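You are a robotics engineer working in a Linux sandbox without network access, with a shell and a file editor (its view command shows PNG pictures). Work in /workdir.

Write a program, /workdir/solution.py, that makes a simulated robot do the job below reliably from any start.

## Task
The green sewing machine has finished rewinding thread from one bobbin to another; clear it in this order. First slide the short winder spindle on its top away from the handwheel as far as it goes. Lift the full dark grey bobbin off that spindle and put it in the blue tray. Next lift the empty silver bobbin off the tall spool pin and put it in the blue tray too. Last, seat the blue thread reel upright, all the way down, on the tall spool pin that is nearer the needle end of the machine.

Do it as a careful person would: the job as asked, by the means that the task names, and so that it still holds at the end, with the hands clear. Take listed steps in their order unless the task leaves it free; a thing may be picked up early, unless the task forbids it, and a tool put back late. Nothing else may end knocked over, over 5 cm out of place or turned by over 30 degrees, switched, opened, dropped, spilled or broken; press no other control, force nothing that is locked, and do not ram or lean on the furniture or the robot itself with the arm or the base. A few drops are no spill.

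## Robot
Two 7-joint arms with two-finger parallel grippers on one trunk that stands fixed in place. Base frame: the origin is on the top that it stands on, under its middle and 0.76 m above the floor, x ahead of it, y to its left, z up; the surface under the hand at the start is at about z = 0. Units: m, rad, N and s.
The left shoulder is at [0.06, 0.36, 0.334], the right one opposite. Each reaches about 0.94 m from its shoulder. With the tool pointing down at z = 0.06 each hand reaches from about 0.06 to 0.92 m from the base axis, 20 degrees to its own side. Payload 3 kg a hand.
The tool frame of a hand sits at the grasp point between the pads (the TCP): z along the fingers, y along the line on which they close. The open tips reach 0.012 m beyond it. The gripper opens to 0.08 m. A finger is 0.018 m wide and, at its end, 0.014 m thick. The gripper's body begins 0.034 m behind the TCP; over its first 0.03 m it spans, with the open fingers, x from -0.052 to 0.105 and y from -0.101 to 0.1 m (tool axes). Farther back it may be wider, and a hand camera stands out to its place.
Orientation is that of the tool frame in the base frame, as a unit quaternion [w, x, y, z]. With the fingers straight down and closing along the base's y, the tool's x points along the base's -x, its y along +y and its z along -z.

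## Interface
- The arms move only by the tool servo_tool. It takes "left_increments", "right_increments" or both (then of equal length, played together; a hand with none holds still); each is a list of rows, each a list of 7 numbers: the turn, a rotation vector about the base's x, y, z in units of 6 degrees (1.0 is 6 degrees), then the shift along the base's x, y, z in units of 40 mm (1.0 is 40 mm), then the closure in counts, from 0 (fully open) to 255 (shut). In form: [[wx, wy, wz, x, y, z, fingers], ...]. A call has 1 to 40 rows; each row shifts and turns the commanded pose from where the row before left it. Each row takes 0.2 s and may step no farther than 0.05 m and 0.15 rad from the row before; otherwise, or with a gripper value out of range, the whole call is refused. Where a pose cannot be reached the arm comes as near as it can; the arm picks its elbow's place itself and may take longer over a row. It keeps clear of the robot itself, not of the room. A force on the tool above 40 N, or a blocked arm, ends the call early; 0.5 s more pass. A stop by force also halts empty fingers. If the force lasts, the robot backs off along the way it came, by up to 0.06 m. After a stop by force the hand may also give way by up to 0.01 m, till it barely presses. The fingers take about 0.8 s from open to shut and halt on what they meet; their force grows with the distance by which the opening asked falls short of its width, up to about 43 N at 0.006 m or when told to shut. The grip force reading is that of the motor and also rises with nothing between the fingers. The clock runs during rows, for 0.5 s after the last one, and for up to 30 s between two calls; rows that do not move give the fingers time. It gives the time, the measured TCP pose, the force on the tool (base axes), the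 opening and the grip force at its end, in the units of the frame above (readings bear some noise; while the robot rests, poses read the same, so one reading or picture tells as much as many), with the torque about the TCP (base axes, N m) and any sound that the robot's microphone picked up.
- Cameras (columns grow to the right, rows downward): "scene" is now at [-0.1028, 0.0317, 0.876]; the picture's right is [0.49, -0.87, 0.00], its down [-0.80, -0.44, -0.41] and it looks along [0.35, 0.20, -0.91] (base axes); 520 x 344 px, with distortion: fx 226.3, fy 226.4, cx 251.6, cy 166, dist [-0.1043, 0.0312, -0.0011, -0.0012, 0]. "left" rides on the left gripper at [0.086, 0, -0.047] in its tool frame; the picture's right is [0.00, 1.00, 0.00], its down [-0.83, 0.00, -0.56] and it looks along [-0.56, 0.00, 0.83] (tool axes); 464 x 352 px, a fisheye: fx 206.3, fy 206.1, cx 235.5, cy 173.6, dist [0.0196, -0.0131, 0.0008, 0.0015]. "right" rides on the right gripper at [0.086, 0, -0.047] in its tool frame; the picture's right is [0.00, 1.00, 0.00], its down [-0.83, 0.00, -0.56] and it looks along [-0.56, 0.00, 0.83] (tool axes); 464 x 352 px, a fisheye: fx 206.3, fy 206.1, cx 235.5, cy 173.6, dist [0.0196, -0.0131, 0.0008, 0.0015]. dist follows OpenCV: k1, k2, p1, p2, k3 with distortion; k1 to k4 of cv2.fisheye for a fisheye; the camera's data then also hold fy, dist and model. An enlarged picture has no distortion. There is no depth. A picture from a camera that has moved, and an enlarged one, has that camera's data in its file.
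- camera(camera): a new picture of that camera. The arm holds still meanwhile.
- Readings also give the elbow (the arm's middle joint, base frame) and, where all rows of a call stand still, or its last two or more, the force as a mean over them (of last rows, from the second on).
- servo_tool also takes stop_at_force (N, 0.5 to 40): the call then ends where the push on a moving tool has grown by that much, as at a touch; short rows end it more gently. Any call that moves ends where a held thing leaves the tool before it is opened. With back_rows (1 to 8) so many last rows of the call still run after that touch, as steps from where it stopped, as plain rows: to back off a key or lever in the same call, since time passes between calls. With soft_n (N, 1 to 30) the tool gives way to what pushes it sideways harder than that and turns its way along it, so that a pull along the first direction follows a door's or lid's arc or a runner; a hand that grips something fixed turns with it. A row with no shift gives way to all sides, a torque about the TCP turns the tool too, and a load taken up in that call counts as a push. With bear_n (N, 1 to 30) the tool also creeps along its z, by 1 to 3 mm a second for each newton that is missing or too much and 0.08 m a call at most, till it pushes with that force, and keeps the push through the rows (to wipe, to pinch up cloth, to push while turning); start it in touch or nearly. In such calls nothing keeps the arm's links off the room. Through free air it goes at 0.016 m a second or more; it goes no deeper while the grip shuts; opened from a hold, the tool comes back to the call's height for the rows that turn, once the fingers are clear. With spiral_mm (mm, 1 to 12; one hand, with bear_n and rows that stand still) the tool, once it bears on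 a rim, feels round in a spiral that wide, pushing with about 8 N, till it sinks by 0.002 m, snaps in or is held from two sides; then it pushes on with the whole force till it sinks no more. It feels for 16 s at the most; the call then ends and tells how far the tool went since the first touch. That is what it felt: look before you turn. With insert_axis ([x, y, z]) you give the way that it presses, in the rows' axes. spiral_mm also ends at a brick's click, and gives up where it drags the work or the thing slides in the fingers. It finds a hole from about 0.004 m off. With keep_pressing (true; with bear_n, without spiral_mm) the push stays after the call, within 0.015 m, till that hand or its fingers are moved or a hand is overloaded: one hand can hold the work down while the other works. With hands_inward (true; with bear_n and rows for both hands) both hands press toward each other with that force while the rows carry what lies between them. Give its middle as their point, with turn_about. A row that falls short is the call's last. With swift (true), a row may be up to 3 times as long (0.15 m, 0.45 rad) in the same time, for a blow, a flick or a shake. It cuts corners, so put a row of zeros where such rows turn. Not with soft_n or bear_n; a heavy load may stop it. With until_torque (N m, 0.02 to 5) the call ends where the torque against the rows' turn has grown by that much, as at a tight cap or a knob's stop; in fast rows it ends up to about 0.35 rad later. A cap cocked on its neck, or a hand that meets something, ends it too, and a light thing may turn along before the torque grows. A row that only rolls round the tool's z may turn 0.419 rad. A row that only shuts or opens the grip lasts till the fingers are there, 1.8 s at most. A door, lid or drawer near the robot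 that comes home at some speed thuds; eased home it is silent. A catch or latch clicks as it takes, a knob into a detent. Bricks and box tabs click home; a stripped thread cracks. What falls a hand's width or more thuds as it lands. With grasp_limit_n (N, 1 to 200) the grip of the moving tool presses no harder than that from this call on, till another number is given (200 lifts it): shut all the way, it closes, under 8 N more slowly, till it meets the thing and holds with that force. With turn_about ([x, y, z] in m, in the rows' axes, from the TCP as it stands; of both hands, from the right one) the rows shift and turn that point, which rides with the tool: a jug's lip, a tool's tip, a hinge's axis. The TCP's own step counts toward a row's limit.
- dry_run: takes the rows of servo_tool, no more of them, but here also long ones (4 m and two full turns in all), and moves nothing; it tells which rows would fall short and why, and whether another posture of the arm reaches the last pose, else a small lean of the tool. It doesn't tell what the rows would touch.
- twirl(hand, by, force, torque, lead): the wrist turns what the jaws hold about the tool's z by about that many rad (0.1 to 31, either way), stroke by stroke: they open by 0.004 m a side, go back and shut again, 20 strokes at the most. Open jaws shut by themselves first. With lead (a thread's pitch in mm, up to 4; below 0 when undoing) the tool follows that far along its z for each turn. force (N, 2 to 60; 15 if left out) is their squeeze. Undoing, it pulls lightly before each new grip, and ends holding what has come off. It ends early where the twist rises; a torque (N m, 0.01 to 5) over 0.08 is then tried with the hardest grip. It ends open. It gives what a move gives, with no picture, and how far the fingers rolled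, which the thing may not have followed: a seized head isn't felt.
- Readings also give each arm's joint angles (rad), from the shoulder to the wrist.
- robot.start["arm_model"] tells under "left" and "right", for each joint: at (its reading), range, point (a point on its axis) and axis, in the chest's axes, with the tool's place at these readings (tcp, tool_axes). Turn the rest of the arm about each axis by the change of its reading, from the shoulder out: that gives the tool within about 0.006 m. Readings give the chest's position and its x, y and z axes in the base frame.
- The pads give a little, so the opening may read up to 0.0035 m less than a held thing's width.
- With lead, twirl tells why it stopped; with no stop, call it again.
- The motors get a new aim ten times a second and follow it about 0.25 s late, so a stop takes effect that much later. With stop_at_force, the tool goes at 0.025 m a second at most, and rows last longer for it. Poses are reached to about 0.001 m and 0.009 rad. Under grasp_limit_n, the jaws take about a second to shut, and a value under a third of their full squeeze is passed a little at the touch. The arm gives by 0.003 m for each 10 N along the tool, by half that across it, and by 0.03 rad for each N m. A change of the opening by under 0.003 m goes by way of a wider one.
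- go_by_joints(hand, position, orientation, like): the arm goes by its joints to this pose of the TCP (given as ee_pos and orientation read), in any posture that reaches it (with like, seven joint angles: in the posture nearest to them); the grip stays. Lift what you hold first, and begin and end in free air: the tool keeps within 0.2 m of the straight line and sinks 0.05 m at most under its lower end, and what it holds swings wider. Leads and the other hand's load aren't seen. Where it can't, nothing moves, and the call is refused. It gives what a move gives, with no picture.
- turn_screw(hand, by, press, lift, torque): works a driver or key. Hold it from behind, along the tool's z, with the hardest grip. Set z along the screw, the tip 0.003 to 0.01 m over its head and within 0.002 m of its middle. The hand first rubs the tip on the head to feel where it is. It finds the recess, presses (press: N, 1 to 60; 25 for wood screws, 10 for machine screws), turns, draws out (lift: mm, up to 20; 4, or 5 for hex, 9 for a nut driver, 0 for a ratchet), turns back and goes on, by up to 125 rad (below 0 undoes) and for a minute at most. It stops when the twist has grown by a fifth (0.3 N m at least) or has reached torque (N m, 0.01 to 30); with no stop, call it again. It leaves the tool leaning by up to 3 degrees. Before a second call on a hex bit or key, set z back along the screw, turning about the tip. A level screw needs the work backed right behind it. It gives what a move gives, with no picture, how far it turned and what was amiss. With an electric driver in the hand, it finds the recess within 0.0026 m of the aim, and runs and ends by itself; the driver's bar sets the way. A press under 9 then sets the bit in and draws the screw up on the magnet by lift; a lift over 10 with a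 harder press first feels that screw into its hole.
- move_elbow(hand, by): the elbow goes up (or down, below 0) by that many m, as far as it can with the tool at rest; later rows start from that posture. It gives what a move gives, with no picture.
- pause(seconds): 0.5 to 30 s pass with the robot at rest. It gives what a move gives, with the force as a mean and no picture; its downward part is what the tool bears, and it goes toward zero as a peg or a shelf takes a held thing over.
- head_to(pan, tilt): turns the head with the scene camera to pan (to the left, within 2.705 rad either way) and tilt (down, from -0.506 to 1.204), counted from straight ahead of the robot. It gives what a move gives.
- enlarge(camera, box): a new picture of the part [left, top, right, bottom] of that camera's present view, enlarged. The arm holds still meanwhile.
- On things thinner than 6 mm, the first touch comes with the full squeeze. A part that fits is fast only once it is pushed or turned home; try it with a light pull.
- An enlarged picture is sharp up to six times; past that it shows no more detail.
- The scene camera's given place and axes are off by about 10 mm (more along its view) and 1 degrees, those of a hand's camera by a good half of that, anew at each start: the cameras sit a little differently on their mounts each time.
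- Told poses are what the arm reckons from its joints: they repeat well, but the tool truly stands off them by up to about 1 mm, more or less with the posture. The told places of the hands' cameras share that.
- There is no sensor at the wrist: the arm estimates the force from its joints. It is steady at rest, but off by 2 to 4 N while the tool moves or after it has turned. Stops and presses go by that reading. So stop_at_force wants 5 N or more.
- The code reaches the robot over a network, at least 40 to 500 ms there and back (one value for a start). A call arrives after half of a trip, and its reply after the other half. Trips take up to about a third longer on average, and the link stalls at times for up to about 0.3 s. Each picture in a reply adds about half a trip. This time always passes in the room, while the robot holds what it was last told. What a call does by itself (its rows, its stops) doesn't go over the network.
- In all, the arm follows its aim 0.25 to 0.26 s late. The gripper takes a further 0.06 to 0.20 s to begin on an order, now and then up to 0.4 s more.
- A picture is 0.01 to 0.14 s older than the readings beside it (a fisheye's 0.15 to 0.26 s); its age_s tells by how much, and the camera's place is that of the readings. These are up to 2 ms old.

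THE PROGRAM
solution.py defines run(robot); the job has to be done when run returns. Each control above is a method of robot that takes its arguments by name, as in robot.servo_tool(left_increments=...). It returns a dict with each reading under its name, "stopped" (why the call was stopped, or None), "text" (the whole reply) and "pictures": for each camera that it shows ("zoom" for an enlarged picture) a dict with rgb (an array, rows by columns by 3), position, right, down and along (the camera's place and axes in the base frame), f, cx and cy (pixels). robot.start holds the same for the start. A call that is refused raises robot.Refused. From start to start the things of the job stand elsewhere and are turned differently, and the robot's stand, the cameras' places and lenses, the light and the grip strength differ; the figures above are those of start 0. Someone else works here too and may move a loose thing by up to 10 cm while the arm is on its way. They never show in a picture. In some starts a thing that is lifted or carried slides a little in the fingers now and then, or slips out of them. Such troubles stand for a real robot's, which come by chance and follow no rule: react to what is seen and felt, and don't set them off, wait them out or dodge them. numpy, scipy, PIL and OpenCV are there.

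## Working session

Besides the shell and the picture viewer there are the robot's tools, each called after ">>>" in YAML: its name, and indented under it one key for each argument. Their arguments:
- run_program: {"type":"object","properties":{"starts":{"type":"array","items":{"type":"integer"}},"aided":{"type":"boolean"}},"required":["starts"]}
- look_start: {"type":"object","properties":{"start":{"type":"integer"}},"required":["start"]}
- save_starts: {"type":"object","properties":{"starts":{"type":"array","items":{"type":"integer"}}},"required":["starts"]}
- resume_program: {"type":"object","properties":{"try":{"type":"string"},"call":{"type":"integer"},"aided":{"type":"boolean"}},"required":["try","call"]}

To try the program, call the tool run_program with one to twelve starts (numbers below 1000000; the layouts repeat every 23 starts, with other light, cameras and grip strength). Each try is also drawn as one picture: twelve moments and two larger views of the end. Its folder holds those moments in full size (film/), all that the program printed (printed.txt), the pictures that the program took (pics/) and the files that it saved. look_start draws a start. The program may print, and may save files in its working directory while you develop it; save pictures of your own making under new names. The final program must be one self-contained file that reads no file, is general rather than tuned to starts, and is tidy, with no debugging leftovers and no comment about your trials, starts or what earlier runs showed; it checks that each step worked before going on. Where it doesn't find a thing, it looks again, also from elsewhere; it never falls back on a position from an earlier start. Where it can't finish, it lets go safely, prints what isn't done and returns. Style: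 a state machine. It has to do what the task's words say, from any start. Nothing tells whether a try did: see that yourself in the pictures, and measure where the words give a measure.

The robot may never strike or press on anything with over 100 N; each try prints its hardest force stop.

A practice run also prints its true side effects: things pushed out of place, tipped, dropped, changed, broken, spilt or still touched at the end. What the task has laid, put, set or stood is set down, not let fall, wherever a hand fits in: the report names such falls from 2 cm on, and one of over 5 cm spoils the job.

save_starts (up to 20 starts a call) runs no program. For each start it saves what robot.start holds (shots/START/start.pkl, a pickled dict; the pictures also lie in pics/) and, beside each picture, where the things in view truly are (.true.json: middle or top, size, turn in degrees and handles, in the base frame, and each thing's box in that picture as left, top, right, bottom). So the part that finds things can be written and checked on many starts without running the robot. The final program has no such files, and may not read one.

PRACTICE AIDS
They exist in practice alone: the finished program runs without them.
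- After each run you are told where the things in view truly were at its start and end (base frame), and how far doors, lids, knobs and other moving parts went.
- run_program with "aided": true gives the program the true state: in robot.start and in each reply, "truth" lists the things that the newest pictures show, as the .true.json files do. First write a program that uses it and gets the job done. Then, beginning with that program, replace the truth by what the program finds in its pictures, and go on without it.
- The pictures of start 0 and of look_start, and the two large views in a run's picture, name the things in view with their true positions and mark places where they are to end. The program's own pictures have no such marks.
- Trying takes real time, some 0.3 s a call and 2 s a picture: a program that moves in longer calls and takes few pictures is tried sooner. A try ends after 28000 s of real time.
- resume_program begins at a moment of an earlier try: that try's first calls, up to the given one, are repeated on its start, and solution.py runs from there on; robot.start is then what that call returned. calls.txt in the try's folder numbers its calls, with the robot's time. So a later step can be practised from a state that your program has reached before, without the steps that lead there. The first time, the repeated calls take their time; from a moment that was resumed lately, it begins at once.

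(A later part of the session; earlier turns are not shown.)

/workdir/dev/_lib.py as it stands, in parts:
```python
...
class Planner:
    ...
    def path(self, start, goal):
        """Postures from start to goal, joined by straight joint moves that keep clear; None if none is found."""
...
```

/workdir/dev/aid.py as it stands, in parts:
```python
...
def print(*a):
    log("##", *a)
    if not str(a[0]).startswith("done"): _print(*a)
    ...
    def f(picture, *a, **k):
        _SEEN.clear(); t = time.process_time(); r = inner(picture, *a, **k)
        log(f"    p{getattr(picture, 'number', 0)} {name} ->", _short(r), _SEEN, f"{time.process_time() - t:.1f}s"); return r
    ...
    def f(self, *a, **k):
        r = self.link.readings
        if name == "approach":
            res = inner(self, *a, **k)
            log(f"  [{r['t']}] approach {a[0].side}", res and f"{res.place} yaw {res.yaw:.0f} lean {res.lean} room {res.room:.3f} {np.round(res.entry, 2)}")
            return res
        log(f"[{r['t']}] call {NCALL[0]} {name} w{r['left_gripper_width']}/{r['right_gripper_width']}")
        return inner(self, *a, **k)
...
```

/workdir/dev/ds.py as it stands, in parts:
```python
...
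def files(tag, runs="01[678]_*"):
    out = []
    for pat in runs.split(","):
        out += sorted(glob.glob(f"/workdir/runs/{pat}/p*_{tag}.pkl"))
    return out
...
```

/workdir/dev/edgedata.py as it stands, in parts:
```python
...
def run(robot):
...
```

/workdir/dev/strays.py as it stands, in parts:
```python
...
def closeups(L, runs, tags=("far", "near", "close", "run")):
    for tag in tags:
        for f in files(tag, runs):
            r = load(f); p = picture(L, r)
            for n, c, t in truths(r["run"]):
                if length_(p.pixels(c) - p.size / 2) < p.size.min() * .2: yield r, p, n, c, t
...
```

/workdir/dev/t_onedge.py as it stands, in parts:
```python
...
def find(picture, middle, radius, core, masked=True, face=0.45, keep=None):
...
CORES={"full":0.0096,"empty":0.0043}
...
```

```bash
cd /workdir; sed -n 1,340p src/e_job.py
```

```text
# ---------------------------------------------------------------- the job

WINDER, FULL_BOBBIN, EMPTY_BOBBIN, REEL = "winder spindle", "full bobbin", "empty bobbin", "thread reel"
STEPS = {WINDER: "slide the winder spindle to its stop", FULL_BOBBIN: "put the full bobbin in the tray",
         EMPTY_BOBBIN: "put the empty bobbin in the tray", REEL: "seat the thread reel on its spool pin"}
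# Where a bobbin's foot is in the machine's frame (the winder's halfway along its slot), and the yaw to grip it with.
BOBBIN_SEATS = {FULL_BOBBIN: (WINDER_ENGAGED + (0.0, WINDER_TRAVEL / 2, WINDER_SEAT_Z), -90),
                EMPTY_BOBBIN: (NEEDLE_PIN + SEAT_Z * UP, 0)}

HOME = {"left": np.array([-1.45, 0.2, 1.15, 1.6, -0.2, 1.6, 0.0]),
        "right": np.array([0.0, -0.3, 0.0, 1.8, 0.0, 1.6, 0.0])}
TABLE_MIDDLE, TABLE_RADIUS = np.array([0.17, 0.07, 0.0]), 0.42
VANTAGES = [(0.24, 0.12, 0.42), (0.46, 0.0, 0.42), (0.56, 0.35, 0.44), (0.22, 0.45, 0.45)]
ALL_YAWS = np.arange(-180, 180, 10)
OVERHEAD_LEAN = 34
BOBBIN_LEAN = 40
STRAY_LEANS = (0, 20, 40, 52)
BOBBIN_GRIP_Z = 0.017
BOBBIN_OPENING = 0.04
BOBBIN_LIFT = 0.08
BOBBIN_AREA_MM2 = 320
DEEP_GRIP_Z = 0.034
HIGH_GRIP_Z = 0.044
REEL_OPENING = 0.046
REEL_LIFT = 0.07
SEATING_LEANS = (15, 25, 35, 45)
FETCHING_LEANS = (-15, 0, 15, 30, 45, 60, 70)
RAISING_LEAN = -20
LYING_LEANS = (-15, 0, 15, 30, 42, 50)
LYING_GRIP_Z = REEL_LYING_Z + 0.004
STRAY_TRIES = 5
STATES_PER_STEP = 48
STATES_TO_GIVE_UP = 3


def tray_spots(tray, contents, load):
    """Ways to set a bobbin down in the tray (see choices), and a bonus for each. The fingers keep clear of the walls
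    and of the contents, and places near an end are preferred, to leave room for more."""
    rim = [(BOBBIN_RADIUS * np.cos(angle), BOBBIN_RADIUS * np.sin(angle)) for angle in np.arange(0, 6.28, 0.5)]
    fingers = [(x, side * y) for side in (-1, 1) for x in (-0.014, -0.004, 0.007) for y in (0.012, 0.02, 0.028)]
    footprint = np.array(rim + fingers + [(0.013, side * y) for side in (-1, 1) for y in (0.02, 0.031)])
    spots = np.array([(x, y) for x in np.arange(-0.02, 0.021, 0.002) for y in np.arange(-0.04, 0.041, 0.002)])
    taken = cKDTree(np.vstack([contents, (1.0, 1.0)]))
    options = []
    for yaw in ALL_YAWS:
        points = spots[:, None] + footprint @ Frame(0, 0, yaw).axes[:2, :2].T
        from_walls = (TRAY_FLOOR_HALF - np.abs(points)).min(axis=-1)
        clearance = np.minimum(from_walls, taken.query(points)[0] - 0.002).min(axis=1)
        clearance = np.where(taken.query(spots)[0] > BOBBIN_RADIUS, clearance, -0.02)
        bonus = 3 * np.minimum(clearance, 0.004) + 0.06 * np.abs(spots[:, 1])
        best = bonus.argmax()
        place = tray.outward((*spots[best], TRAY_FLOOR_Z + load.depth))
        options.append((*place, tray.yaw + yaw, load.lean, bonus[best]))
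    options = np.array(options)
    options = options[options[:, 5] > options[:, 5].max() - 0.012]
    return options[:, :5], options[:, 5]


def reel_grip(reel, z, yaw, lean):
    """Where the TCP goes to grip the reel at this height and in this attitude, and the load that the hand then has.
    A lying reel is gripped end to end or near one end. At the raising lean a quarter turn then stands it up;
    at any other it can only be laid down elsewhere."""
    def standing(lean, depth):
        return Load(REEL, REEL_RADIUS, lean, depth, slack=REEL_HEIGHT - depth + 0.014,
                    seatable=min(SEATING_LEANS) <= lean <= max(SEATING_LEANS))

    middle, ahead = at_height(reel.middle, z), Frame(0, 0, yaw).axes[:, 0]
    if reel.upright:
        return middle, standing(lean, z)
    if abs(ahead @ reel.axis) < 0.7:
        return middle, Load(REEL, REEL_HEIGHT / 2, lean, z)
    near_end = middle + (HIGH_GRIP_Z - REEL_HEIGHT / 2) * np.sign(lean * ahead @ reel.axis) * reel.axis
    return near_end, standing(lean + 90, HIGH_GRIP_Z) if lean == RAISING_LEAN else Load(REEL, REEL_RADIUS, lean, z)


def confirm_reel(camera, place):
    """The reel, if a close look shows it at about this place."""
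    return find_reel(camera.zoom(place + 0.01 * UP, 0.055), place, 0.02)


class Job:
    """The state machine. A state is a method that returns the next state, or raises Setback."""

    def __init__(self, robot):
        self.link = Link(robot)
        self.left, self.right = Arm(self.link, "left"), Arm(self.link, "right")
        self.scene = Camera(self.link, "scene")
        self.machine = self.tray = self.tray_seen_by = self.tray_stock = self.reel = None
        self.last_lifted = self.stray = None
        self.to_do, self.skipped, self.states_spent, self.stray_tries = list(STEPS), [], 0, 0

    def run(self):
        state = self.survey
        while state and self.states_spent < STATES_PER_STEP + STATES_TO_GIVE_UP:
            self.states_spent += 1
            if self.states_spent > STATES_PER_STEP:
                state = self.give_up
            try:
                state = state()
            except (Setback, ValueError, IndexError) as setback:
                print(f"{state.__name__}: {setback}")
                state = self.regroup
        for step in self.skipped + self.to_do:
            print(f"not done: {STEPS[step]}")

    @property
    def carrier(self):
        return next((arm for arm in (self.left, self.right) if arm.load), None)

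    def other(self, arm):
        return self.right if arm is self.left else self.left

    def next_step(self):
        arm = self.carrier
        if arm and arm.load.name != REEL:
            return self.stow_bobbin
        if arm:
            return self.seat_reel if self.to_do == [REEL] and arm is self.left and arm.load.seatable else self.move_reel
        if not self.to_do:
            return self.withdraw
        if self.stray is not None:
            return self.retrieve_bobbin
        return {WINDER: self.slide_winder, REEL: self.take_reel}.get(self.to_do[0], self.take_bobbin)

    def step_done(self):
        print(f"done: {STEPS[self.to_do.pop(0)]}")
        self.states_spent = self.stray_tries = 0
        return self.next_step

    def skip_step(self, reason):
        print(reason)
        self.skipped.append(self.to_do.pop(0))
        self.states_spent = self.stray_tries = 0
        self.stray = None
        return self.next_step

    # ------------------------------------------------------------ getting about

    def planner(self, arm, riding=np.empty((0, 4)), mind_reel=True):
        """A planner for what is known now. `riding` are balls that stand for the fingers and their load."""
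        other = self.other(arm)
        centres, radii = other.chain.balls(other.joints[None], np.vstack([HAND_BALLS, finger_balls(0.08)]))
        return Planner(arm.chain, riding, other.chain, (centres[0], radii), self.machine, self.tray,
                       self.reel if mind_reel else None)

    def go_to_posture(self, arm, goal):
        """Rises into roomy space, and goes by the joints to the goal or above it. Tells whether a way was found."""
        planner = self.planner(arm, arm.riding)
        (rise, start), (_, above) = planner.way_up(arm.joints), planner.way_up(goal)
        if min(np.abs(arm.joints - posture).max() for posture in (goal, above)) < 0.08:
            return True
        path = planner.path(start, above)
        if path and rise:
            arm.glide(arm.position + rise * UP, arm.axes)
        for _ in range(25):
            if path and not planner.free(arm.joints, path[0], planner.margin(arm.joints, above) - 0.005):
                path = planner.path(arm.joints, above)
            if not path:
                break
            if arm.travel(path[0]):
                path.pop(0)
                if not path:
                    return True
        return False

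    def go_home(self, *arms):
        for arm in arms:
            if not self.go_to_posture(arm, HOME[arm.side]):
                raise Setback(f"no clear way home for the {arm.side} arm")

    def approach(self, arm, reaches, tries=4):
        """Brings the hand above the place of the first of the reaches that proves workable; gives it, or None."""
        tried = []
        for reach in reaches:
            if len(tried) == tries:
                break
            if any(np.abs(reach.entry - other).max() < 0.5 for other in tried):
                continue
            tried.append(reach.entry)
            if self.go_to_posture(arm, reach.entry) and arm.can_shift(reach.place - arm.position):
                arm.glide(reach.place + reach.rise * UP, reach.axes)
                return reach
        return None

    def must_approach(self, arm, reaches):
        reach = self.approach(arm, reaches)
        if not reach:
            raise Setback(f"no clear way to the place for the {arm.side} arm")
        return reach

    def approach_with_either(self, reaches_of):
        """Approaches with the arm whose reaches have more room, or else with the other. Gives the arm and its reach,
        or None."""
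        self.go_home(self.right, self.left)
        plans = [(arm, reaches_of(arm)) for arm in (self.left, self.right)]
        for arm, reaches in sorted(plans, key=lambda plan: -plan[1][0].room if plan[1] else 0.0):
            self.go_home(self.other(arm))
            if reach := self.approach(arm, reaches, 3):
                self.calibrate(arm)
                return arm, reach
        return None

    def over_machine(self, place, yaw, lean, rise):
        """Brings the left hand `rise` above a place given in the machine's frame."""
        options = choices(self.machine.outward(place), [self.machine.yaw + yaw], [lean])
        return self.must_approach(self.left, self.planner(self.left).reaches(self.left.joints, options, rise))

    def hover(self, arm, options):
        """Brings the hand to one of the options, to look from there."""
        return self.approach(arm, self.planner(arm, arm.riding).reaches(arm.joints, options, 0.0))

    def get_clear(self):
        """Lets go of whatever isn't being carried, and raises the hands that are low."""
        for arm in (self.left, self.right):
            for _ in range(2):
                if arm.closure == 255 and not arm.load:
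                    arm.open(min(arm.opening + 0.01, 0.08))
                rise = min(0.08, 0.42 - arm.position[2])
                if rise < 0.01 or not arm.can_shift(rise * UP) or not arm.shift(rise * UP, 0.005, stop_at_force=15):
                    break
                arm.load = None

    def regroup(self):
        self.get_clear()
        return self.survey

    def withdraw(self):
        self.go_home(self.right, self.left)

    def give_up(self):
        self.get_clear()
        if self.carrier:
            self.put_on_table(self.carrier, self.free_spots(self.carrier.load.depth))
        self.withdraw()

    # ------------------------------------------------------------ looking

    def calibrate(self, arm):
        """Finds how the hand's camera really sits, from a picture of the fingers."""
        camera = arm.camera
        for opening in (0.03, 0.04, 0.02):
            if not camera.calibrated:
                arm.open(opening)
                picture = camera.close_up(arm.position, opening / 2 + 0.03)
                error = mount_error(picture, arm.position, arm.axes, arm.opening)
                if error is not None:
                    camera.error, camera.calibrated = error, True
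        if not camera.calibrated:
            raise Setback(f"the {arm.side} camera can't make out the fingers")

    def table_views(self):
        """Views of the table, the head's first and then the left hand's from several places. A view is a camera,
        its picture, and the middle and radius of the ground to be searched in it."""
        yield self.scene, self.scene.zoom(TABLE_MIDDLE, TABLE_RADIUS - 0.1), TABLE_MIDDLE, TABLE_RADIUS
        yield self.scene, self.scene.wide(), TABLE_MIDDLE, TABLE_RADIUS
        for place in VANTAGES:
            if self.hover(self.left, choices(place, np.arange(-120, 31, 30), [OVERHEAD_LEAN])):
                yield self.left.camera, self.left.camera.wide(), at_height(place, 0.0), TABLE_RADIUS - 0.1

    def spot_reel(self, camera, picture, middle, radius):
        """Looks closely at each place of a view that may be the reel. Reels among the other things don't count."""
        for place in reel_candidates(picture, middle, radius):
            if all(box_distance(self.machine.inward(place), *box) > 0 for box in CLUTTER_BOXES):
                if reel := confirm_reel(camera, place):
                    return reel
        return None

    def spot_machine(self):
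        self.link.call("head_to", pan=0.3, tilt=1.2)
        for camera in (self.scene, self.left.camera, self.right.camera):
            middle = find_machine(camera.wide())
            if middle is not None:
                return middle
        raise Setback("the machine is not to be seen")

    def look_for_machine(self):
        """Finds the machine exactly, with the left hand's camera above its top."""
        arm, known = self.left, self.machine
        middle, yaw = (known.outward(DECK_MIDDLE), known.yaw) if known else (self.spot_machine(), 0.0)
        for height in (0.46, 0.44, 0.5):
            place = Frame(*middle[:2], yaw).outward((0.045, 0.0, height))
            if not self.hover(arm, choices(place, [yaw], [OVERHEAD_LEAN])):
                continue
            self.calibrate(arm)
            machine = find_deck(arm.camera.wide(), middle)
            if machine:
                self.machine, middle, yaw = machine, machine.outward(DECK_MIDDLE), machine.yaw
                if abs(machine.inward(arm.camera.place()[0])[0] - DECK_MIDDLE[0]) < 0.02:
                    return
        raise Setback("the machine's top is not made out")

    def survey(self):
        """Finds the machine, the tray and the reel, or sees that they are still in their places."""
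        self.go_home(self.right, self.left)
        self.look_for_machine()
        if self.to_do == [REEL] and not self.carrier and self.reel_height() is not None:
            return self.press_reel_home
        self.go_home(self.left)
        for view in self.table_views():
            tray = find_tray(*view[1:])
            if tray:
                self.tray, self.tray_seen_by = tray, view[0]
                if not (self.carrier and self.carrier.load.name == REEL):
                    self.reel = self.spot_reel(*view) or self.reel
                if self.tray_stock is None:
                    self.look_into_tray(self.left)
                return self.next_step
        raise Setback("the tray is not to be seen")

    # ------------------------------------------------------------ the bobbins

    def grip_bobbin(self, arm, reach, foot, radius):
        """From above the reach's place, looks for the bobbin and grips it. Gives its foot, or None without a grip."""
        def look_from(offset, radius):
            arm.glide(foot + BOBBIN_GRIP_Z * UP + offset, reach.axes, 0.005, stop_at_force=12)
            return find_bobbin(arm.camera.zoom(foot + BOBBIN_HEIGHT * UP, radius + 0.022), foot, radius)

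        arm.open(BOBBIN_OPENING)
        looks = (look_from((aside, aside, reach.rise), radius) for aside in (0.0, 0.025, -0.025))
        foot = next((seen for seen in looks if seen is not None), None)
        if foot is None:
            return None
        arm.glide(foot + (BOBBIN_GRIP_Z + reach.rise) * UP, reach.axes)
        closer = look_from(0.02 * UP, 0.006)
        foot = foot if closer is None else closer
        arm.glide(foot + (BOBBIN_GRIP_Z + 0.02) * UP, reach.axes)
        arm.move(foot + BOBBIN_GRIP_Z * UP, reach.axes, 0.005, stop_at_force=10)
        if arm.position[2] < foot[2] + BOBBIN_GRIP_Z + 0.005 and arm.grip(BOBBIN_RADIUS):
            return foot
        self.get_clear()
        return None

    def grip_seated_bobbin(self, name):
        seat, yaw = BOBBIN_SEATS[name]
        reach = self.over_machine(seat + BOBBIN_GRIP_Z * UP, yaw, BOBBIN_LEAN, BOBBIN_LIFT)
        return self.grip_bobbin(self.left, reach, self.machine.outward(seat), 0.012)

    def slide_winder(self):
```

```bash
cd /workdir; sed -n 341,670p src/e_job.py
```

```text
        """Slides the spindle by the bobbin on it till it stops, and sees that it is at the end of its slot."""
        arm, away = self.left, self.machine.axes[:, 1]
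        foot = self.grip_seated_bobbin(FULL_BOBBIN)
        if foot is None:
            raise Setback("no bobbin is gripped on the winder")
        for force in (7, 10, 14):
            start = arm.position
            stopped = arm.shift((WINDER_TRAVEL + 0.008) * away, 0.0015, stop_at_force=force)
            if not arm.holds(BOBBIN_RADIUS):
                raise Setback("the bobbin on the winder is no longer between the fingers")
            foot = foot + at_height(arm.position - start, 0.0)
            picture = arm.camera.close_up((self.machine.outward(WHEEL_PIN + SEAT_Z * UP) + foot) / 2, 0.045)
            bobbin, felt = find_bobbin(picture, foot, 0.005), find_felt(picture, self.machine.outward(WHEEL_PIN))
            if bobbin is None or felt is None:
                bobbin, felt = foot, self.machine.outward(WHEEL_PIN)
            if stopped and (bobbin - felt) @ away + (WHEEL_PIN - WINDER_ENGAGED)[1] > WINDER_TRAVEL - 0.002:
                self.step_done()
                return self.lift_bobbin
        raise Setback("the winder spindle is short of its stop")

    def take_bobbin(self):
        name = self.to_do[0]
        if self.grip_seated_bobbin(name) is not None:
            return self.lift_bobbin
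        if name == self.last_lifted:
            return self.search_bobbin
        raise Setback(f"the {name} is not gripped on its seat")

    def lift_bobbin(self):
        self.last_lifted = self.to_do[0]
        self.left.lift(Load(self.to_do[0], BOBBIN_RADIUS, BOBBIN_LEAN, BOBBIN_GRIP_Z), BOBBIN_LIFT)
        return self.stow_bobbin

    def spot_bobbin(self, camera, picture, middle, radius):
        """Looks closely at each place of a view that may be a bobbin, but for the tray and later steps' seats."""
        later = [BOBBIN_SEATS[name][0] for name in self.to_do[1:] if name in BOBBIN_SEATS]
        for place in bobbin_candidates(picture, middle, radius):
            if (box_distance(self.tray.inward(place), *TRAY_BOX) > 0
                    and all(np.linalg.norm(self.machine.inward(place) - seat) > BOBBIN_RADIUS for seat in later)):
                close = camera.zoom(place + BOBBIN_HEIGHT * UP, 0.03)
                foot = find_bobbin(close, place, 0.006, least_seen=0.62)
                if foot is not None and shows_windows(close, foot):
                    return foot
        return None

    def bobbin_views(self):
        """Views of where a dropped bobbin may lie: on the pin's tip, on the deck, on the table."""
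        self.look_for_machine()
        picture = self.left.camera.wide()
        yield self.left.camera, picture, self.machine.outward(NEEDLE_PIN + (PIN_TOP_Z - 0.003) * UP), 0.008
        yield self.left.camera, picture, self.machine.outward(DECK_MIDDLE), 0.2
        self.go_home(self.left)
        yield from self.table_views()

    def search_bobbin(self):
        """Looks for a bobbin that is no longer on its seat."""
        if self.tray_has_gained(self.left):
            return self.step_done()
        for view in self.bobbin_views():
            self.stray = self.spot_bobbin(*view)
            if self.stray is not None:
                return self.retrieve_bobbin
        return self.skip_step(f"the {self.to_do[0]} is not to be seen")

    def approach_stray(self):
        """Gives an arm above the stray bobbin, and its reach. Each new try favours another line for the jaws."""
        def reaches_of(arm):
            planner = self.planner(arm, finger_balls(BOBBIN_OPENING, 0.02))
            return planner.reaches(arm.joints, options, BOBBIN_LIFT, bonus, least_room=least_room)

        options = choices(self.stray + BOBBIN_GRIP_Z * UP, ALL_YAWS, STRAY_LEANS)
        favoured = np.cos(2 * np.radians(options[:, 3] - 45 * self.stray_tries)) * (self.stray_tries > 1)
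        bonus = 0.01 * (favoured + (options[:, 4] == BOBBIN_LEAN))
        for least_room in (LEAST_ROOM, SNUG_ROOM):
            if found := self.approach_with_either(reaches_of):
                return found
        raise Setback(f"no clear way to the {self.to_do[0]}")

    def retrieve_bobbin(self):
        """Picks a stray bobbin up. If the reel is too near it, that is moved first."""
        name = self.to_do[0]
        self.stray_tries += 1
        if self.stray_tries > STRAY_TRIES:
            return self.skip_step(f"the {name} can't be picked up")
        if self.reel and length(self.reel.middle - self.stray) < 0.06:
            return self.take_reel
        for _ in range(3):
            was, (arm, reach) = self.stray, self.approach_stray()
            arm.open(BOBBIN_OPENING)
            self.stray = self.spot_bobbin(arm.camera, arm.camera.zoom(was, 0.06), was, 0.04)
            if self.stray is None:
                raise Setback(f"the {name} is no longer where it was")
            if length(self.stray - was) < 0.006:
                break
        if self.grip_bobbin(arm, reach, self.stray, 0.005) is None:
            raise Setback(f"the {name} is not gripped where it was seen")
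        self.stray = None
        arm.lift(Load(name, BOBBIN_RADIUS, reach.lean, BOBBIN_GRIP_Z), BOBBIN_LIFT)
        return self.stow_bobbin

    def look_into_tray(self, arm):
        """Finds the tray anew from above, with the hand beside the line of sight, and notes what lies in it.
        Where the head's camera saw the tray last, the difference corrects that camera."""
        for _ in range(3):
            was = self.tray
            options = [(*Frame(was.x, was.y, yaw).outward((0.055, 0.0, 0.15)), yaw, BOBBIN_LEAN)
                       for yaw in was.yaw + np.array([-110, -90, -70, 70, 90, 110])]
            if not self.hover(arm, np.array(options)):
                raise Setback("no clear way to above the tray")
            picture = arm.camera.wide()
            tray = find_tray(picture, (was.x, was.y), 0.25)
            if not tray:
                break
            shift = np.array([tray.x - was.x, tray.y - was.y, 0.0])
            if self.tray_seen_by is self.scene:
                self.scene.error[3:] += self.scene.place()[1] @ shift
                self.reel = self.reel and Reel(self.reel.middle + shift, self.reel.axis)
            self.tray, self.tray_seen_by = tray, arm.camera
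            if np.linalg.norm(shift) < 0.02:
                self.tray_stock = tray_contents(arm.camera.zoom(tray.outward(0.01 * UP), 0.075), tray)
                return picture
        raise Setback("the tray is not where it was")

    def tray_has_gained(self, arm):
        """Whether there is a bobbin more in the tray than at the last look."""
        before = self.tray_stock
        self.look_into_tray(arm)
        return len(self.tray_stock) > len(before) + BOBBIN_AREA_MM2 / 3

    def stow_bobbin(self):
        arm = self.carrier
        for _ in range(4):
            picture = self.look_into_tray(arm)
            if reel := find_reel(picture, self.tray.outward(np.zeros(3)), 0.16):
                self.reel = confirm_reel(arm.camera, reel.middle) or self.reel
            options, bonus = tray_spots(self.tray, self.tray_stock, arm.load)
            if reach := self.planner(arm).direct_reach(arm.joints, options, 0.04, bonus):
                arm.glide(reach.place + reach.rise * UP, reach.axes)
            else:
                reach = self.must_approach(arm, self.planner(arm).reaches(arm.joints, options, 0.04, bonus))
            tray = find_tray(arm.camera.wide(), reach.place, 0.1, self.tray)
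            if tray and np.linalg.norm(tray.inward(reach.place) - self.tray.inward(reach.place)) < 0.004:
                break
        else:
            raise Setback("the tray does not stay in its place")
        arm.set_down(reach, 0.026)
        if not self.tray_has_gained(arm):
            raise Setback(f"the {self.to_do[0]} is not seen in the tray")
        self.go_home(self.right)
        return self.step_done()

    # ------------------------------------------------------------ the reel

    def reel_reaches(self, arm, heights, yaws, leans, least_room):
        """Ways to grip the reel. Of the heights the first is preferred, and of the yaws those square to it."""
        reel = self.reel
        options = np.array([(*reel_grip(reel, z, yaw, lean)[0], yaw, lean)
                            for z in heights for yaw in yaws for lean in leans])
        fingers = finger_balls(reel_grip(reel, *options[0, 2:])[1].opening, 0.005 if reel.upright else 0.018)
        askew = np.abs(np.sin(2 * np.radians(options[:, 3] - reel.yaw)))
        bonus, play = (0.008 * (options[:, 2] == heights[0]), 4) if reel.upright else (-0.008 * askew, 0)
        planner = self.planner(arm, fingers, mind_reel=False)
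        return planner.reaches(arm.joints, options, REEL_LIFT, bonus, play, least_room)

    def approach_reel(self):
        """Prefers the grip that leads soonest to seating the reel, unless it is cramped. Gives an arm and its reach."""
        if self.reel.upright:
            if reaches := self.reel_reaches(self.left, (DEEP_GRIP_Z, HIGH_GRIP_Z), ALL_YAWS, SEATING_LEANS, 0.01):
                self.go_home(self.right)
                if reach := self.approach(self.left, reaches, 2):
                    return self.left, reach
            grips = [((DEEP_GRIP_Z, HIGH_GRIP_Z), ALL_YAWS, FETCHING_LEANS)]
        else:
            across = self.reel.yaw + np.add.outer([0, 180], [-20, -10, 0, 10, 20]).ravel()
            end_to_end = self.reel.yaw + np.add.outer([-90, 90], [-10, 0, 10]).ravel()
            grips = [([LYING_GRIP_Z], *grip)
                     for grip in ((across, [RAISING_LEAN]), (across, LYING_LEANS), (end_to_end, LYING_LEANS))]
        for least_room in (LEAST_ROOM, SNUG_ROOM):
            for grip in grips:
                if found := self.approach_with_either(lambda arm: self.reel_reaches(arm, *grip, least_room)):
                    return found
        raise Setback("no clear way to the reel")

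    def look_at_reel(self, arm, radius):
        """The reel as the hand sees it, if it is within `radius` of where it was."""
        was = self.reel
        picture = arm.camera.zoom(was.middle + 0.01 * UP, radius + 0.04)
        return find_reel(picture, was.middle, radius, expect_lying=not was.upright)

    def look_round_for_reel(self, arm):
        """Looks round where the reel was. As a finger may hide it, the second look is from higher up with them shut."""
        middle, opening = self.reel.middle, arm.opening
        reel = self.spot_reel(arm.camera, arm.camera.wide(), middle, 0.15)
        if not reel:
            arm.open(0.004)
            arm.glide(arm.position + self.planner(arm, arm.riding).way_up(arm.joints)[0] * UP, arm.axes)
            reel = self.spot_reel(arm.camera, arm.camera.wide(), middle, 0.15)
            arm.open(opening)
        return reel

    def take_reel(self):
        self.go_home(self.right, self.left)
        self.reel = next((reel for view in self.table_views() if (reel := self.spot_reel(*view))), None)
        if not self.reel:
            raise Setback("the reel is not to be seen")
        for _ in range(4):
            arm, reach = self.approach_reel()
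            was, grip = self.reel, (reach.place[2], reach.yaw, reach.lean)
            arm.open(reel_grip(was, *grip)[1].opening)
            self.reel = self.look_at_reel(arm, 0.028) or self.look_round_for_reel(arm)
            if not self.reel:
                raise Setback("the reel is no longer where it was")
            if length(self.reel.middle - was.middle) < 0.008 and abs(self.reel.axis @ was.axis) > 0.99:
                return self.grip_reel(arm, grip, reach.axes)
        raise Setback("the reel does not stay in its place")

    def grip_reel(self, arm, grip, axes):
        """From above the reel, takes a closer look, grips it and lifts it."""
        above = (REEL_HEIGHT + 0.023 - grip[0] if self.reel.upright else 0.04) * UP
        arm.glide(reel_grip(self.reel, *grip)[0] + above, axes)
        reel = self.look_at_reel(arm, 0.01)
        if not reel or reel.upright != self.reel.upright:
            raise Setback("the reel is no longer where it was")
        self.reel = reel
        place, load = reel_grip(reel, *grip)
        arm.glide(place + above, axes)
        if arm.move(place, axes, 0.005, stop_at_force=8) and arm.position[2] > place[2] + 0.004:
            raise Setback("the fingers met something above the reel")
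        if not arm.grip(load.radius):
            raise Setback("the fingers have not closed on the reel")
        self.reel = None
        arm.lift(load, REEL_LIFT)
        return self.next_step

    def free_spots(self, z):
        """Places at this height in front of the robot, with room on the table under them."""
        spots = np.array([(x, y, z) for x in np.arange(0.12, 0.35, 0.02) for y in np.arange(-0.02, 0.25, 0.02)])
        free = box_distance(self.tray.inward(spots)[:, :2], -TRAY_HALF, TRAY_HALF) > 0.055
        for box in MACHINE_BOXES:
            free &= box_distance(self.machine.inward(spots), *box) > 0.04
        for place in (self.reel and self.reel.middle, self.stray):
            if place is not None:
                free &= length((spots - place)[:, :2]) > 0.08
        return spots[free]

    def put_on_table(self, arm, spots):
        planner = self.planner(arm, finger_balls(arm.load.opening, 0.018))
        reach = self.must_approach(arm, planner.reaches(arm.joints, choices(spots, ALL_YAWS, [arm.load.lean]), 0.07))
        arm.set_down(reach, arm.load.opening)
        return reach.place

    def move_reel(self):
        """Puts the reel down where the left hand has room for a grip that is fit for seating it."""
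        arm = self.carrier
        left = Planner(self.left.chain, finger_balls(REEL_OPENING), self.right.chain, (np.ones((1, 3)), np.zeros(1)),
                       self.machine, self.tray, None)
        options = choices(self.free_spots(DEEP_GRIP_Z), np.arange(-130, 1, 10), SEATING_LEANS)
        good = left.reaches(HOME["left"], options, REEL_LIFT)
        if not good:
            raise Setback("no place is free for the reel")
        enough = min(good[0].room, ROOMY) - 0.003
        spots = [at_height(reach.place, arm.load.depth) for reach in good if reach.room > enough]
        self.reel = Reel(at_height(self.put_on_table(arm, np.unique(spots, axis=0)), REEL_HEIGHT / 2), UP)
        return self.next_step

    def seat_reel(self):
        """Sees the reel's foot and the pin in one pose, brings the one over the other and feels the reel down."""
        arm, load, back = self.left, self.left.load, self.machine.axes[:, 0]
        reach = self.over_machine(NEEDLE_PIN + (SEAT_Z + load.depth) * UP, 0, load.lean, 0.11)
        pin = self.machine.outward(NEEDLE_PIN)
        arm.glide(arm.position + 0.035 * back, reach.axes)
        for offset in (0.035, 0.05):
            arm.glide(at_height(pin, PIN_TOP_Z + load.depth + 0.02) + offset * back, reach.axes)
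            felt = find_felt(arm.camera.close_up(at_height(pin, SEAT_Z), 0.03), pin)
            reel = find_held_reel(arm.camera.close_up(arm.position - 0.012 * UP, 0.042),
                                  arm.position + (REEL_HEIGHT - load.depth) * UP)
            if reel and felt is not None:
                break
        else:
            load.seatable = bool(reel)
            raise Setback("the reel and the pin are not both made out")
        foot = (reel.foot - arm.position) @ arm.axes
        axes = Rotation.from_rotvec(np.cross(reel.axis, UP)).as_matrix() @ arm.axes

        def foot_z():
            return (arm.position + arm.axes @ foot)[2]

        if foot_z() < PIN_TOP_Z + 0.012:
            arm.glide(arm.position + (PIN_TOP_Z + 0.012 - foot_z()) * UP, arm.axes)
        for height in (0.012, 0.005, 0.004):
            arm.glide(at_height(felt, PIN_TOP_Z + height) - axes @ foot, axes)
        if arm.shift(-0.014 * UP, 0.001, stop_at_force=6):
            arm.servo([np.zeros(6)] * 3, bear_n=6, spiral_mm=4, insert_axis=[0, 0, -1])
        if foot_z() > PIN_TOP_Z - 0.005:
            load.seatable = False
            raise Setback("the pin has not found the reel's hole")
        for _ in range(3):
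            if foot_z() > SEAT_Z + 0.002:
                arm.shift((SEAT_Z - 0.006 - foot_z()) * UP, 0.003, stop_at_force=8)
        arm.open(REEL_OPENING)
        arm.shift(0.08 * UP, 0.01)
        return self.press_reel_home

    def reel_height(self):
        pin = self.machine.outward(NEEDLE_PIN)
        return reel_height_on_pin(self.left.camera.zoom(at_height(pin, SEAT_Z + REEL_HEIGHT), 0.04), pin)

    def press_reel_home(self):
        """Sees whether the reel is all the way down on the pin, and pushes it down if it is not."""
        arm = self.left
        arm.open(REEL_OPENING)
        for tolerance in (0.003, 0.005, 0.005):
            reach = self.over_machine(NEEDLE_PIN + (SEAT_Z + HIGH_GRIP_Z) * UP, 0, OVERHEAD_LEAN, 0.09)
            height = self.reel_height()
            if height is None:
                raise Setback("the reel is not seen on the pin")
            if height < tolerance:
                return self.step_done()
            if arm.move(reach.place + height * UP, reach.axes, 0.005, stop_at_force=10) or not arm.grip(REEL_RADIUS):
                break
            arm.shift(-(height + 0.005) * UP, 0.002, stop_at_force=12)
            arm.open(REEL_OPENING)
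            arm.shift(0.08 * UP, 0.01)
        raise Setback("the reel is not all the way down")


def run(robot):
    Job(robot).run()
```

```bash
cd /workdir; cat dev/t_onedge.py; echo ------; cat dev/t_onedge_neg.py; echo ------; cat dev/strays.py; echo -----; cat dev/ds.py; echo -----; cat dev/aid.py; echo ----; cat dev/where.py; echo ----; cat dev/edgedata.py
```

```text
import sys, time; sys.path.insert(0,'/workdir/dev')
from strays import *
L=lib(); globals().update({k:v for k,v in vars(L).items() if not k.startswith('_') and k not in ('sample',)})
PITCH=0.0004
def plan(picture, middle, radius, pitch):
    ticks = np.arange(-round(radius/pitch), round(radius/pitch)+1)*pitch
    points = middle + np.stack(np.meshgrid(ticks, ticks), axis=-1) @ np.eye(3)[:2]
    return points, L.sample(picture.tones, picture.pixels(points))
def silhouette(eye, yaw, core, n=45, face=0.45):
    axis = Frame(0,0,yaw).axes[:,0]; axis = axis*np.sign(axis@eye+1e-9)
    axes = np.c_[UP, np.cross(axis,UP), axis]
    im = np.zeros((2*n+1,2*n+1),np.uint8)
    for radius, ends, shade in ((BOBBIN_RADIUS,(-.006,-.005),face),(core,(-.005,.005),1),(BOBBIN_RADIUS,(.005,.006),face)):
        pts = np.vstack([ring(e*axis, radius, axes=axes)[:,:3] for e in ends])
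        cast = (eye + (pts-eye)*(eye[2]/(eye[2]-pts[:,2:])))[:,:2]
        cv2.fillConvexPoly(im, cv2.convexHull(np.round((cast/PITCH+n)*8).astype(np.int32)), int(255*shade), cv2.LINE_8, 3)
    return im.astype(np.float32)/255
def find(picture, middle, radius, core, masked=True, face=0.45, keep=None):
    n=45
    pts, t = plan(picture, middle, radius+n*PITCH, PITCH)
    grey = -length(t[...,1:]).astype(np.float32)
    best=(-1,)
    for yaw in range(0,180,6):
        s = silhouette(picture.position-middle, yaw, core, n, face)
        mask = cv2.dilate((s>0).astype(np.uint8), cv2.getStructuringElement(cv2.MORPH_ELLIPSE,(19,19))) if masked else None
        sb = cv2.GaussianBlur(s,(0,0),1.2)
        sc = np.nan_to_num(cv2.matchTemplate(grey, sb, cv2.TM_CCOEFF_NORMED, mask=mask))
        i,j = np.unravel_index(sc.argmax(), sc.shape)
        if sc[i,j]>best[0]:
            g = grey[i:i+2*n+1,j:j+2*n+1]
            inner = -g[s>.9].mean() if (s>.9).any() else 1; outer=-np.median(g[(s==0)&(mask>0 if masked else True)])
            best=(float(sc[i,j]), pts[i+n,j+n], yaw, inner, outer, g, sb)
    return best
CORES={"full":0.0096,"empty":0.0043}
if __name__=="__main__":
    ims,labs=[],[]
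    for r,p,n,c,t in closeups(L,"057_*,056_*,052_*,053_*"):
        if t!=90: continue
        t0=time.time(); b=find(p,c+(0.002,-0.001,0.001),0.008,CORES[n])
        print(f"{r['name']:32s} {n:5s} d {np.linalg.norm(c-p.position):.2f} off-vert {np.degrees(np.arccos(unit(p.position-c)[2])):.0f} ncc {b[0]:.2f} err {np.linalg.norm((b[1]-c)[:2])*1000:.1f} yaw {b[2]} sat {b[3]:.2f}/{b[4]:.2f} {time.time()-t0:.2f}s")
        ims+= [np.hstack([(b[5]+0.9)*280, b[6]*255])]; labs.append(f"{b[0]:.2f}")
    sheet(ims,10,180,labs)
------
import sys; sys.path.insert(0,'/workdir/dev')
from t_onedge import *
part=int(sys.argv[1])
fs=files("spot_bobbin","036_start3,047_start55,047_start57,039_start54,039_start51,039_start55,047_start52")
print(len(fs)); out=[]
for f in fs[part::2]:
    r=load(f); p=picture(L,r)
    # the place aimed at: centre ray on z=.012 (or the deck)
    d=r['data']; ray=np.array([(p.size[0]/2-d['cx'])/d['f'],(p.size[1]/2-d['cy'])/d['f'],1])@p.axes
    c=p.position+ray*(0.0102-p.position[2])/ray[2]
    for n in CORES:
        b=find(p,c,0.008,CORES[n]); u=np.clip(p.pixels(b[1]).astype(int),60,p.size-60)
        out.append((b[0],n,b[1],b[2],b[3],b[4],r['name'],p.rgb[u[1]-60:u[1]+60,u[0]-60:u[0]+60].astype(np.uint8),c))
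pickle.dump(out,open(f"/workdir/dev/neg{part}.pkl","wb"))
------
"""pictures of stray bobbins, with truth"""
import sys, re, ast; sys.path.insert(0,'/workdir/dev')
from ds import *
EXTRA = {"052_start1002": [("empty", [0.353, -0.021, 0.009], 90)], "053_start1008": [("empty", [0.418, 0.074, 0.009], 90)],
         "055_start303": [("empty", [0.377, 0.061, 0.006], 180)], "056_start51": [("empty", [0.457, 0.256, 0.009], 90)], "054_start3": []}
def truths(run):
    if run in EXTRA: return [(n, np.array(c), t) for n, c, t in EXTRA[run]]
    out = []
    for l in open(f"/workdir/runs/{run}/printed.txt"):
        m = re.match(r"TRUE (.*) (\[.*\]) (\S+) (\S+)", l)
        if m:
            c = np.array(ast.literal_eval(m[2]))
            if abs(c[2] - 0.01) < 1e-6 and int(m[4]) == 0: continue
            out.append(("empty" if "empty" in m[1] else "full", c, int(m[4])))
    return out
def picture(L, r):
    p = pic(L, r); p.hand = r.get("hand"); return p
def closeups(L, runs, tags=("far", "near", "close", "run")):
    for tag in tags:
        for f in files(tag, runs):
            r = load(f); p = picture(L, r)
            for n, c, t in truths(r["run"]):
                if length_(p.pixels(c) - p.size / 2) < p.size.min() * .2: yield r, p, n, c, t
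def length_(v): return np.linalg.norm(v)
-----
"""dataset helpers"""
import glob, pickle, os, sys, importlib.util, numpy as np, cv2
np.set_printoptions(precision=4, suppress=True, linewidth=170)
def lib(*names):
    ns = {}
    src = "".join(open(f"/workdir/src/{n}").read() for n in (names or [f for f in sorted(os.listdir("/workdir/src")) if f[0] in "abcd" and f.endswith(".py")]))
    open("/workdir/dev/_lib.py", "w").write(src)
    spec = importlib.util.spec_from_file_location("_lib", "/workdir/dev/_lib.py"); m = importlib.util.module_from_spec(spec); sys.modules["_lib"] = m; spec.loader.exec_module(m)
    return m
def load(f):
    r = pickle.load(open(f, "rb")); r["data"]["rgb"] = cv2.imdecode(r["data"]["rgb"], -1); r["file"] = f
    r["run"] = f.split("/")[-2]; r["name"] = r["run"] + "/" + f.split("/")[-1][:-4]
    return r
def files(tag, runs="01[678]_*"):
    out = []
    for pat in runs.split(","):
        out += sorted(glob.glob(f"/workdir/runs/{pat}/p*_{tag}.pkl"))
    return out
CASTS = {}
def cast(L, r):
    if "cast" in r: return r["cast"]
    n = int(r["run"].split("start")[1]); cam = "scene" if r["data"]["position"][2] > .8 else side(r)
    if (n, cam) not in CASTS:
        d = pickle.load(open(f"/workdir/shots/{n}/start.pkl", "rb"))["pictures"][cam]
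        CASTS[n, cam] = L.Picture(d, *L.Camera.told(d)).colour_cast()
    return CASTS[n, cam]
def pic(L, r, error=None, hand=False):
    d = r["data"]; pos, axes = np.array(d["position"]), np.array([d["right"], d["down"], d["along"]])
    if error is None: error = r.get("error", np.zeros(6))
    p = L.Picture(d, pos + error[3:] @ axes, L.Rotation.from_rotvec(error[:3]).as_matrix() @ axes, cast(L, r))
    if hand and pos[2] < .8:
        w = r["readings"][side(r) + "_gripper_width"]; p.hand = (*pose(L, r), w, bool(r["readings"][side(r) + "_grasp_force"] > 8 and w > .007))
    p.rgb = d["rgb"].astype(np.float32)
    return p
def side(r):
    p = np.array(r["data"]["position"])
    return min(("left", "right"), key=lambda s: np.linalg.norm(p - r["readings"][s + "_ee_pos"]))
def pose(L, r, s=None):
    s = s or side(r)
    return np.array(r["readings"][s + "_ee_pos"]), L.Rotation.from_quat(np.roll(r["readings"][s + "_orientation"], -1)).as_matrix()
def sheet(images, cols, size, labels=None, out="/workdir/view/m.png"):
    tiles = []
    for i, im in enumerate(images):
        im = np.clip(im, 0, 255).astype(np.uint8)
        if im.ndim == 2: im = np.dstack([im] * 3)
        k = size / max(im.shape[:2]); im = cv2.resize(im, None, fx=k, fy=k, interpolation=cv2.INTER_AREA if k < 1 else cv2.INTER_LINEAR)
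        tiles.append(np.ascontiguousarray(im))
    h, w = max(t.shape[0] for t in tiles), max(t.shape[1] for t in tiles)
    rows = (len(tiles) + cols - 1) // cols
    big = np.zeros((rows * (h + 2), cols * (w + 2), 3), np.uint8)
    for i, t in enumerate(tiles):
        if labels: cv2.putText(t, labels[i], (3, 12), 0, .4, (255, 0, 0), 1)
        y, x = i // cols * (h + 2), i % cols * (w + 2); big[y:y + t.shape[0], x:x + t.shape[1]] = t
    cv2.imwrite(out, big[..., ::-1])
def draw(p, *outlines, colour=(255, 0, 0)):
    im = np.ascontiguousarray(np.clip(p.rgb, 0, 255).astype(np.uint8)) if hasattr(p, "rgb") else p
    for o in outlines:
        for u in p.pixels(o[p.shows(o[:, :3]) & (o[:, 9] > 0), :3]):
            if np.abs(u).max() < 5000: cv2.circle(im, (int(round(u[0] * 8)), int(round(u[1] * 8))), 7, colour, -1, cv2.LINE_AA, 3)
    return im
def ortho(L, p, origin, u, v, half, res):
    t = np.arange(-half, half, res); g = np.stack(np.meshgrid(t, t), -1)
    return L.sample(p.rgb, p.pixels(origin + g[..., :1] * u + g[..., 1:] * v))
def pin(r):
    return np.array(r["truth"]["green sewing machine left spool pin"]["top"]) * (1, 1, 0)
-----


# ---- development aids
import pickle, builtins, sys, time
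_logf = open("log.txt", "w")
_print = builtins.print
def log(*a):
    _print(*a, file=_logf, flush=True)
def print(*a):
    log("##", *a)
    if not str(a[0]).startswith("done"): _print(*a)
np.set_printoptions(precision=4, suppress=True, linewidth=200)
TRUTH, LOG, KNOWN, NCALL = {}, [], set(), [0]
def _learn(reply):
    t = reply.get("truth")
    if t:
        things = t if isinstance(t, list) else t.get("things", [])
        for th in things:
            if th["name"] == "thread reel" and th["centre"][0] > .45 and th["centre"][1] > .5: continue
            if th["name"] == "bobbin" and not TRUTH.get("bobbin") is None and th is not [t for t in things if t["name"] == "bobbin"][0]:
                TRUTH["red bobbin"] = th; continue
            TRUTH[th["name"]] = th
_call = Link.call
def _call2(self, name, **a):
    NCALL[0] += 1
    try:
        r = _call(self, name, **a)
    except Setback as e:
        log("    REFUSED", str(e)[:200], np.round(a.get("like", 0), 2))
        raise
    _learn(r)
    extra = {k: v for k, v in r.items() if k not in KNOWN and not any(w in k for w in ("mean force", "joints allow", "times; it", "taken", "stopped in row", "every row"))}
    stop = r.get("stopped")
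    s = "right" if "right_increments" in a or a.get("hand") == "right" else "left"
    if stop or (extra and name != "dry_run"):
        log("   ", name, "t", r.get("t"), "at", r.get(s + "_ee_pos"), "F", r.get(s + "_ft_force"), "w", r.get(s + "_gripper_width"), "stopped", stop and ("touch" if "as much as was asked" in stop else stop[:160]), str(extra)[:200])
    if name == "go_by_joints":
        d = np.array(r[a["hand"] + "_joint angles"]) - a["like"]
        if np.abs(d).max() > 0.3: log("    joints off", np.round(a["like"], 2), np.round(d, 2))
    return r
Link.call = _call2
def _save(cls):
    inner = cls.picture
    def picture(self, data):
        p = inner(self, data)
        if cls is Camera and isinstance(self, HandCamera): return p
        f = sys._getframe(1)
        while f.f_code.co_name in ("wide", "zoom", "close_up", "picture", "<genexpr>"): f = f.f_back
        d = dict(data); d["rgb"] = cv2.imencode(".png", np.asarray(d["rgb"], np.uint8))[1]
        LOG.append(1); p.number = len(LOG)
        pickle.dump(dict(tag=f.f_code.co_name, data=d, readings={k: v for k, v in self.link.readings.items() if k != "pictures"}, truth=dict(TRUTH),
                         error=self.error.copy(), cast=self.cast, hand=p.hand), open(f"p{len(LOG):03d}_{f.f_code.co_name}.pkl", "wb"))
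        return p
    cls.picture = picture
_save(Camera); _save(HandCamera)
_SEEN = []
_fit = fit
def fit(*a, **k):
    r = _fit(*a, **k); _SEEN.append(round(float(r[1]), 2)); return r
def _short(r):
    if isinstance(r, Frame): return f"({r.x:.4f} {r.y:.4f} {r.yaw:.1f})"
    if isinstance(r, Reel): return f"{r.middle} {np.round(r.axis, 3)}"
    if isinstance(r, np.ndarray) and r.ndim == 2: return f"{len(r)} points"
    return r
def _watch(name):
    inner = globals()[name]
    def f(picture, *a, **k):
        _SEEN.clear(); t = time.process_time(); r = inner(picture, *a, **k)
        log(f"    p{getattr(picture, 'number', 0)} {name} ->", _short(r), _SEEN, f"{time.process_time() - t:.1f}s"); return r
    globals()[name] = f
for _n in [n for n in globals() if n.startswith("find_")] + ["mount_error", "shows_windows", "tray_contents", "reel_height_on_pin"]: _watch(_n)
def _trace(name):
    inner = getattr(Job, name)
    def f(self, *a, **k):
        r = self.link.readings
        if name == "approach":
            res = inner(self, *a, **k)
            log(f"  [{r['t']}] approach {a[0].side}", res and f"{res.place} yaw {res.yaw:.0f} lean {res.lean} room {res.room:.3f} {np.round(res.entry, 2)}")
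            return res
        log(f"[{r['t']}] call {NCALL[0]} {name} w{r['left_gripper_width']}/{r['right_gripper_width']}")
        return inner(self, *a, **k)
    f.__name__ = name
    setattr(Job, name, f)
for _n in "approach survey regroup slide_winder take_bobbin search_bobbin retrieve_bobbin lift_bobbin stow_bobbin take_reel move_reel seat_reel press_reel_home withdraw give_up".split():
    if hasattr(Job, _n): _trace(_n)
_init = Link.__init__
def _init2(self, robot):
    pics = dict(robot.start.get("pictures", {}))
    last = {}
    for c in ("scene", "left", "right"):
        if c not in pics:
            r = robot.camera(camera=c); pics[c] = r["pictures"][c]; _learn(r)
    if "left_ee_pos" not in robot.start:
        last = robot.pause(seconds=0.5)
    _init(self, robot); self.readings.update(last); self.readings["pictures"] = pics
    KNOWN.update(self.readings.keys()); KNOWN.update(["truth", "stopped", "text", "pictures"]); _learn(robot.start)
Link.__init__ = _init2
_gtp = Job.go_to_posture
def _gtp2(self, arm, goal):
    ok = _gtp(self, arm, goal)
    if not ok: log("    NO PATH", arm.side, np.round(arm.joints, 2), np.round(goal, 2))
    return ok
Job.go_to_posture = _gtp2
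_cs = Arm.can_shift
def _cs2(self, way):
    ok = _cs(self, way)
    if not ok: log("    CANT SHIFT", self.side, self.position, way, np.round(self.joints, 2), self.link.readings["text"][:300].replace("\n", " "))
    return ok
Arm.can_shift = _cs2
----


# ---- where is the stray bobbin (needs aided)
def run(robot):
    job = Job(robot); job.to_do = [EMPTY_BOBBIN, REEL]; job.last_lifted = EMPTY_BOBBIN
    job.regroup(); TRUTH.pop("empty bobbin", None); job.survey()
    for view in job.bobbin_views():
        b = TRUTH.get("empty bobbin")
        if b:
            view[0].zoom(np.array(b["centre"]), 0.03)
    print("TRUE", TRUTH.get("empty bobbin"), job.machine)
----


# ---- practice only: stand both bobbins on edge somewhere and take pictures of them (needs aided)
def _stand_on_edge(job, rng):
    arm = job.left
    for _ in range(30):
        spot = np.array([rng.uniform(.1, .5), rng.uniform(-.2, .2), 0.06])
        if box_distance(job.tray.inward(spot)[:2], -TRAY_HALF, TRAY_HALF) < 0.03 and rng.random() < .8: continue
        if job.hover(arm, choices(spot, rng.uniform(-180, 180, 2), [-45])): break
    arm.open(0.04); arm.shift(0.08 * UP)
def _strays(job):
    out = {}
    for th in job.link.readings.get("truth") or []:
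        if "bobbin" in th["name"] and th["name"] in ("bobbin", "empty bobbin") and th["centre"][2] < 0.03 and th["centre"][2] > -0.01:
            out[tuple(np.round(th["centre"][:2], 2))] = th
    return out
def run(robot):
    job = Job(robot); job.survey()
    arm, rng = job.left, np.random.default_rng()
    try:
        job.slide_winder()(); _stand_on_edge(job, rng)
    except Setback as e:
        print("setback", e); job.regroup()
    try:
        job.to_do = [EMPTY_BOBBIN, REEL]; job.take_bobbin()(); _stand_on_edge(job, rng)
    except Setback as e:
        print("setback", e); job.regroup()
    job.go_home(arm)
    known = {}
    def far(camera, c): camera.zoom(c, 0.03)
    def near(camera, c): camera.zoom(c, 0.06)
    def close(camera, c): camera.zoom(c, 0.03)
    for view in job.table_views():
        now = _strays(job); known.update(now)
        for th in now.values(): far(view[0], np.array(th["centre"]))
    for th in known.values():
        print("TRUE", th["name"], th["centre"], th["yaw"], th.get("tilt"))
        c = np.array(th["centre"])
        for _ in range(2):
            try:
                yaw = rng.uniform(-150, 10)
                if job.hover(arm, choices(at_height(c, 0.097), [yaw - 20, yaw, yaw + 20], [40])):
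                    arm.open(0.04); near(arm.camera, c)
                    if job.planner(arm).follow(arm.joints[None], arm.position[None], arm.axes[None], -0.06 * UP[None])[1].min() > 0.003:
                        arm.glide(arm.position - 0.06 * UP, arm.axes); close(arm.camera, c); arm.glide(arm.position + 0.06 * UP, arm.axes)
            except Setback as e:
                log("setback", e)
```

```bash
cd /workdir; export OPENBLAS_NUM_THREADS=1; cat > /tmp/prof.py <<'EOF'
import sys, time; sys.path.insert(0,'/workdir/dev')
from t_onedge import *
import cProfile, pstats
r,p,n,c,t = next(x for x in closeups(L,"057_*") if x[4]==90)
cProfile.run("for _ in range(3): find(p,c,0.008,CORES[n])","/tmp/pr")
pstats.Stats("/tmp/pr").sort_stats("tottime").print_stats(6)
fs=files("spot_bobbin","036_start3,047_start55,047_start57,039_start54,039_start51,039_start55,047_start52"); print(len(fs))
print(len(files("spot_bobbin","0*")))
import collections
print(collections.Counter(f.split('/')[-2] for f in files("spot_bobbin","0*")))
print(collections.Counter(f.split('/')[-2] for f in files("table_views","05*")))
EOF
timeout 200 python3 /tmp/prof.py; df -h /workdir | tail -1
```

```text
Wed Dec 23 20:41:54 2026    /tmp/pr

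         70595 function calls in 2.476 seconds

   Ordered by: internal time
   List reduced from 133 to 6 due to restriction <6>

   ncalls  tottime  percall  cumtime  percall filename:lineno(function)
       90    2.222    0.025    2.222    0.025 {matchTemplate}
       90    0.029    0.000    0.029    0.000 {dilate}
      540    0.029    0.000    0.092    0.000 /workdir/dev/_lib.py:712(ring)
        1    0.024    0.024    0.029    0.029 /workdir/dev/_lib.py:441(tones)
       90    0.020    0.000    0.149    0.002 /workdir/dev/t_onedge.py:9(silhouette)


1028
3658
Counter({'038_start303': 563, '024_start6': 542, '023_start9': 247, '039_start54': 240, '047_start47': 239, '039_start49': 207, '049_start51': 188, '047_start52': 179, '047_start57': 165, '047_start55': 163, '039_start51': 141, '036_start3': 140, '039_start47': 112, '047_start48': 92, '023_start11': 88, '039_start50': 59, '023_start6': 58, '039_start46': 54, '039_start48': 50, '039_start52': 48, '024_start9': 29, '039_start53': 26, '024_start11': 20, '023_start7': 8})
Counter({'054_start3': 7, '055_start303': 7, '056_start51': 7, '057_start1': 7, '057_start2': 7, '057_start4': 7, '057_start5': 7, '057_start6': 7, '057_start7': 7, '057_start8': 7, '057_start9': 7, '050_start75': 3, '050_start77': 3, '050_start79': 3, '050_start76': 2, '050_start78': 2, '050_start80': 2, '050_start81': 2, '050_start82': 2, '052_start1002': 1, '053_start1008': 1})
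/dev/vda        252G  8.4G   73G  11% /
```

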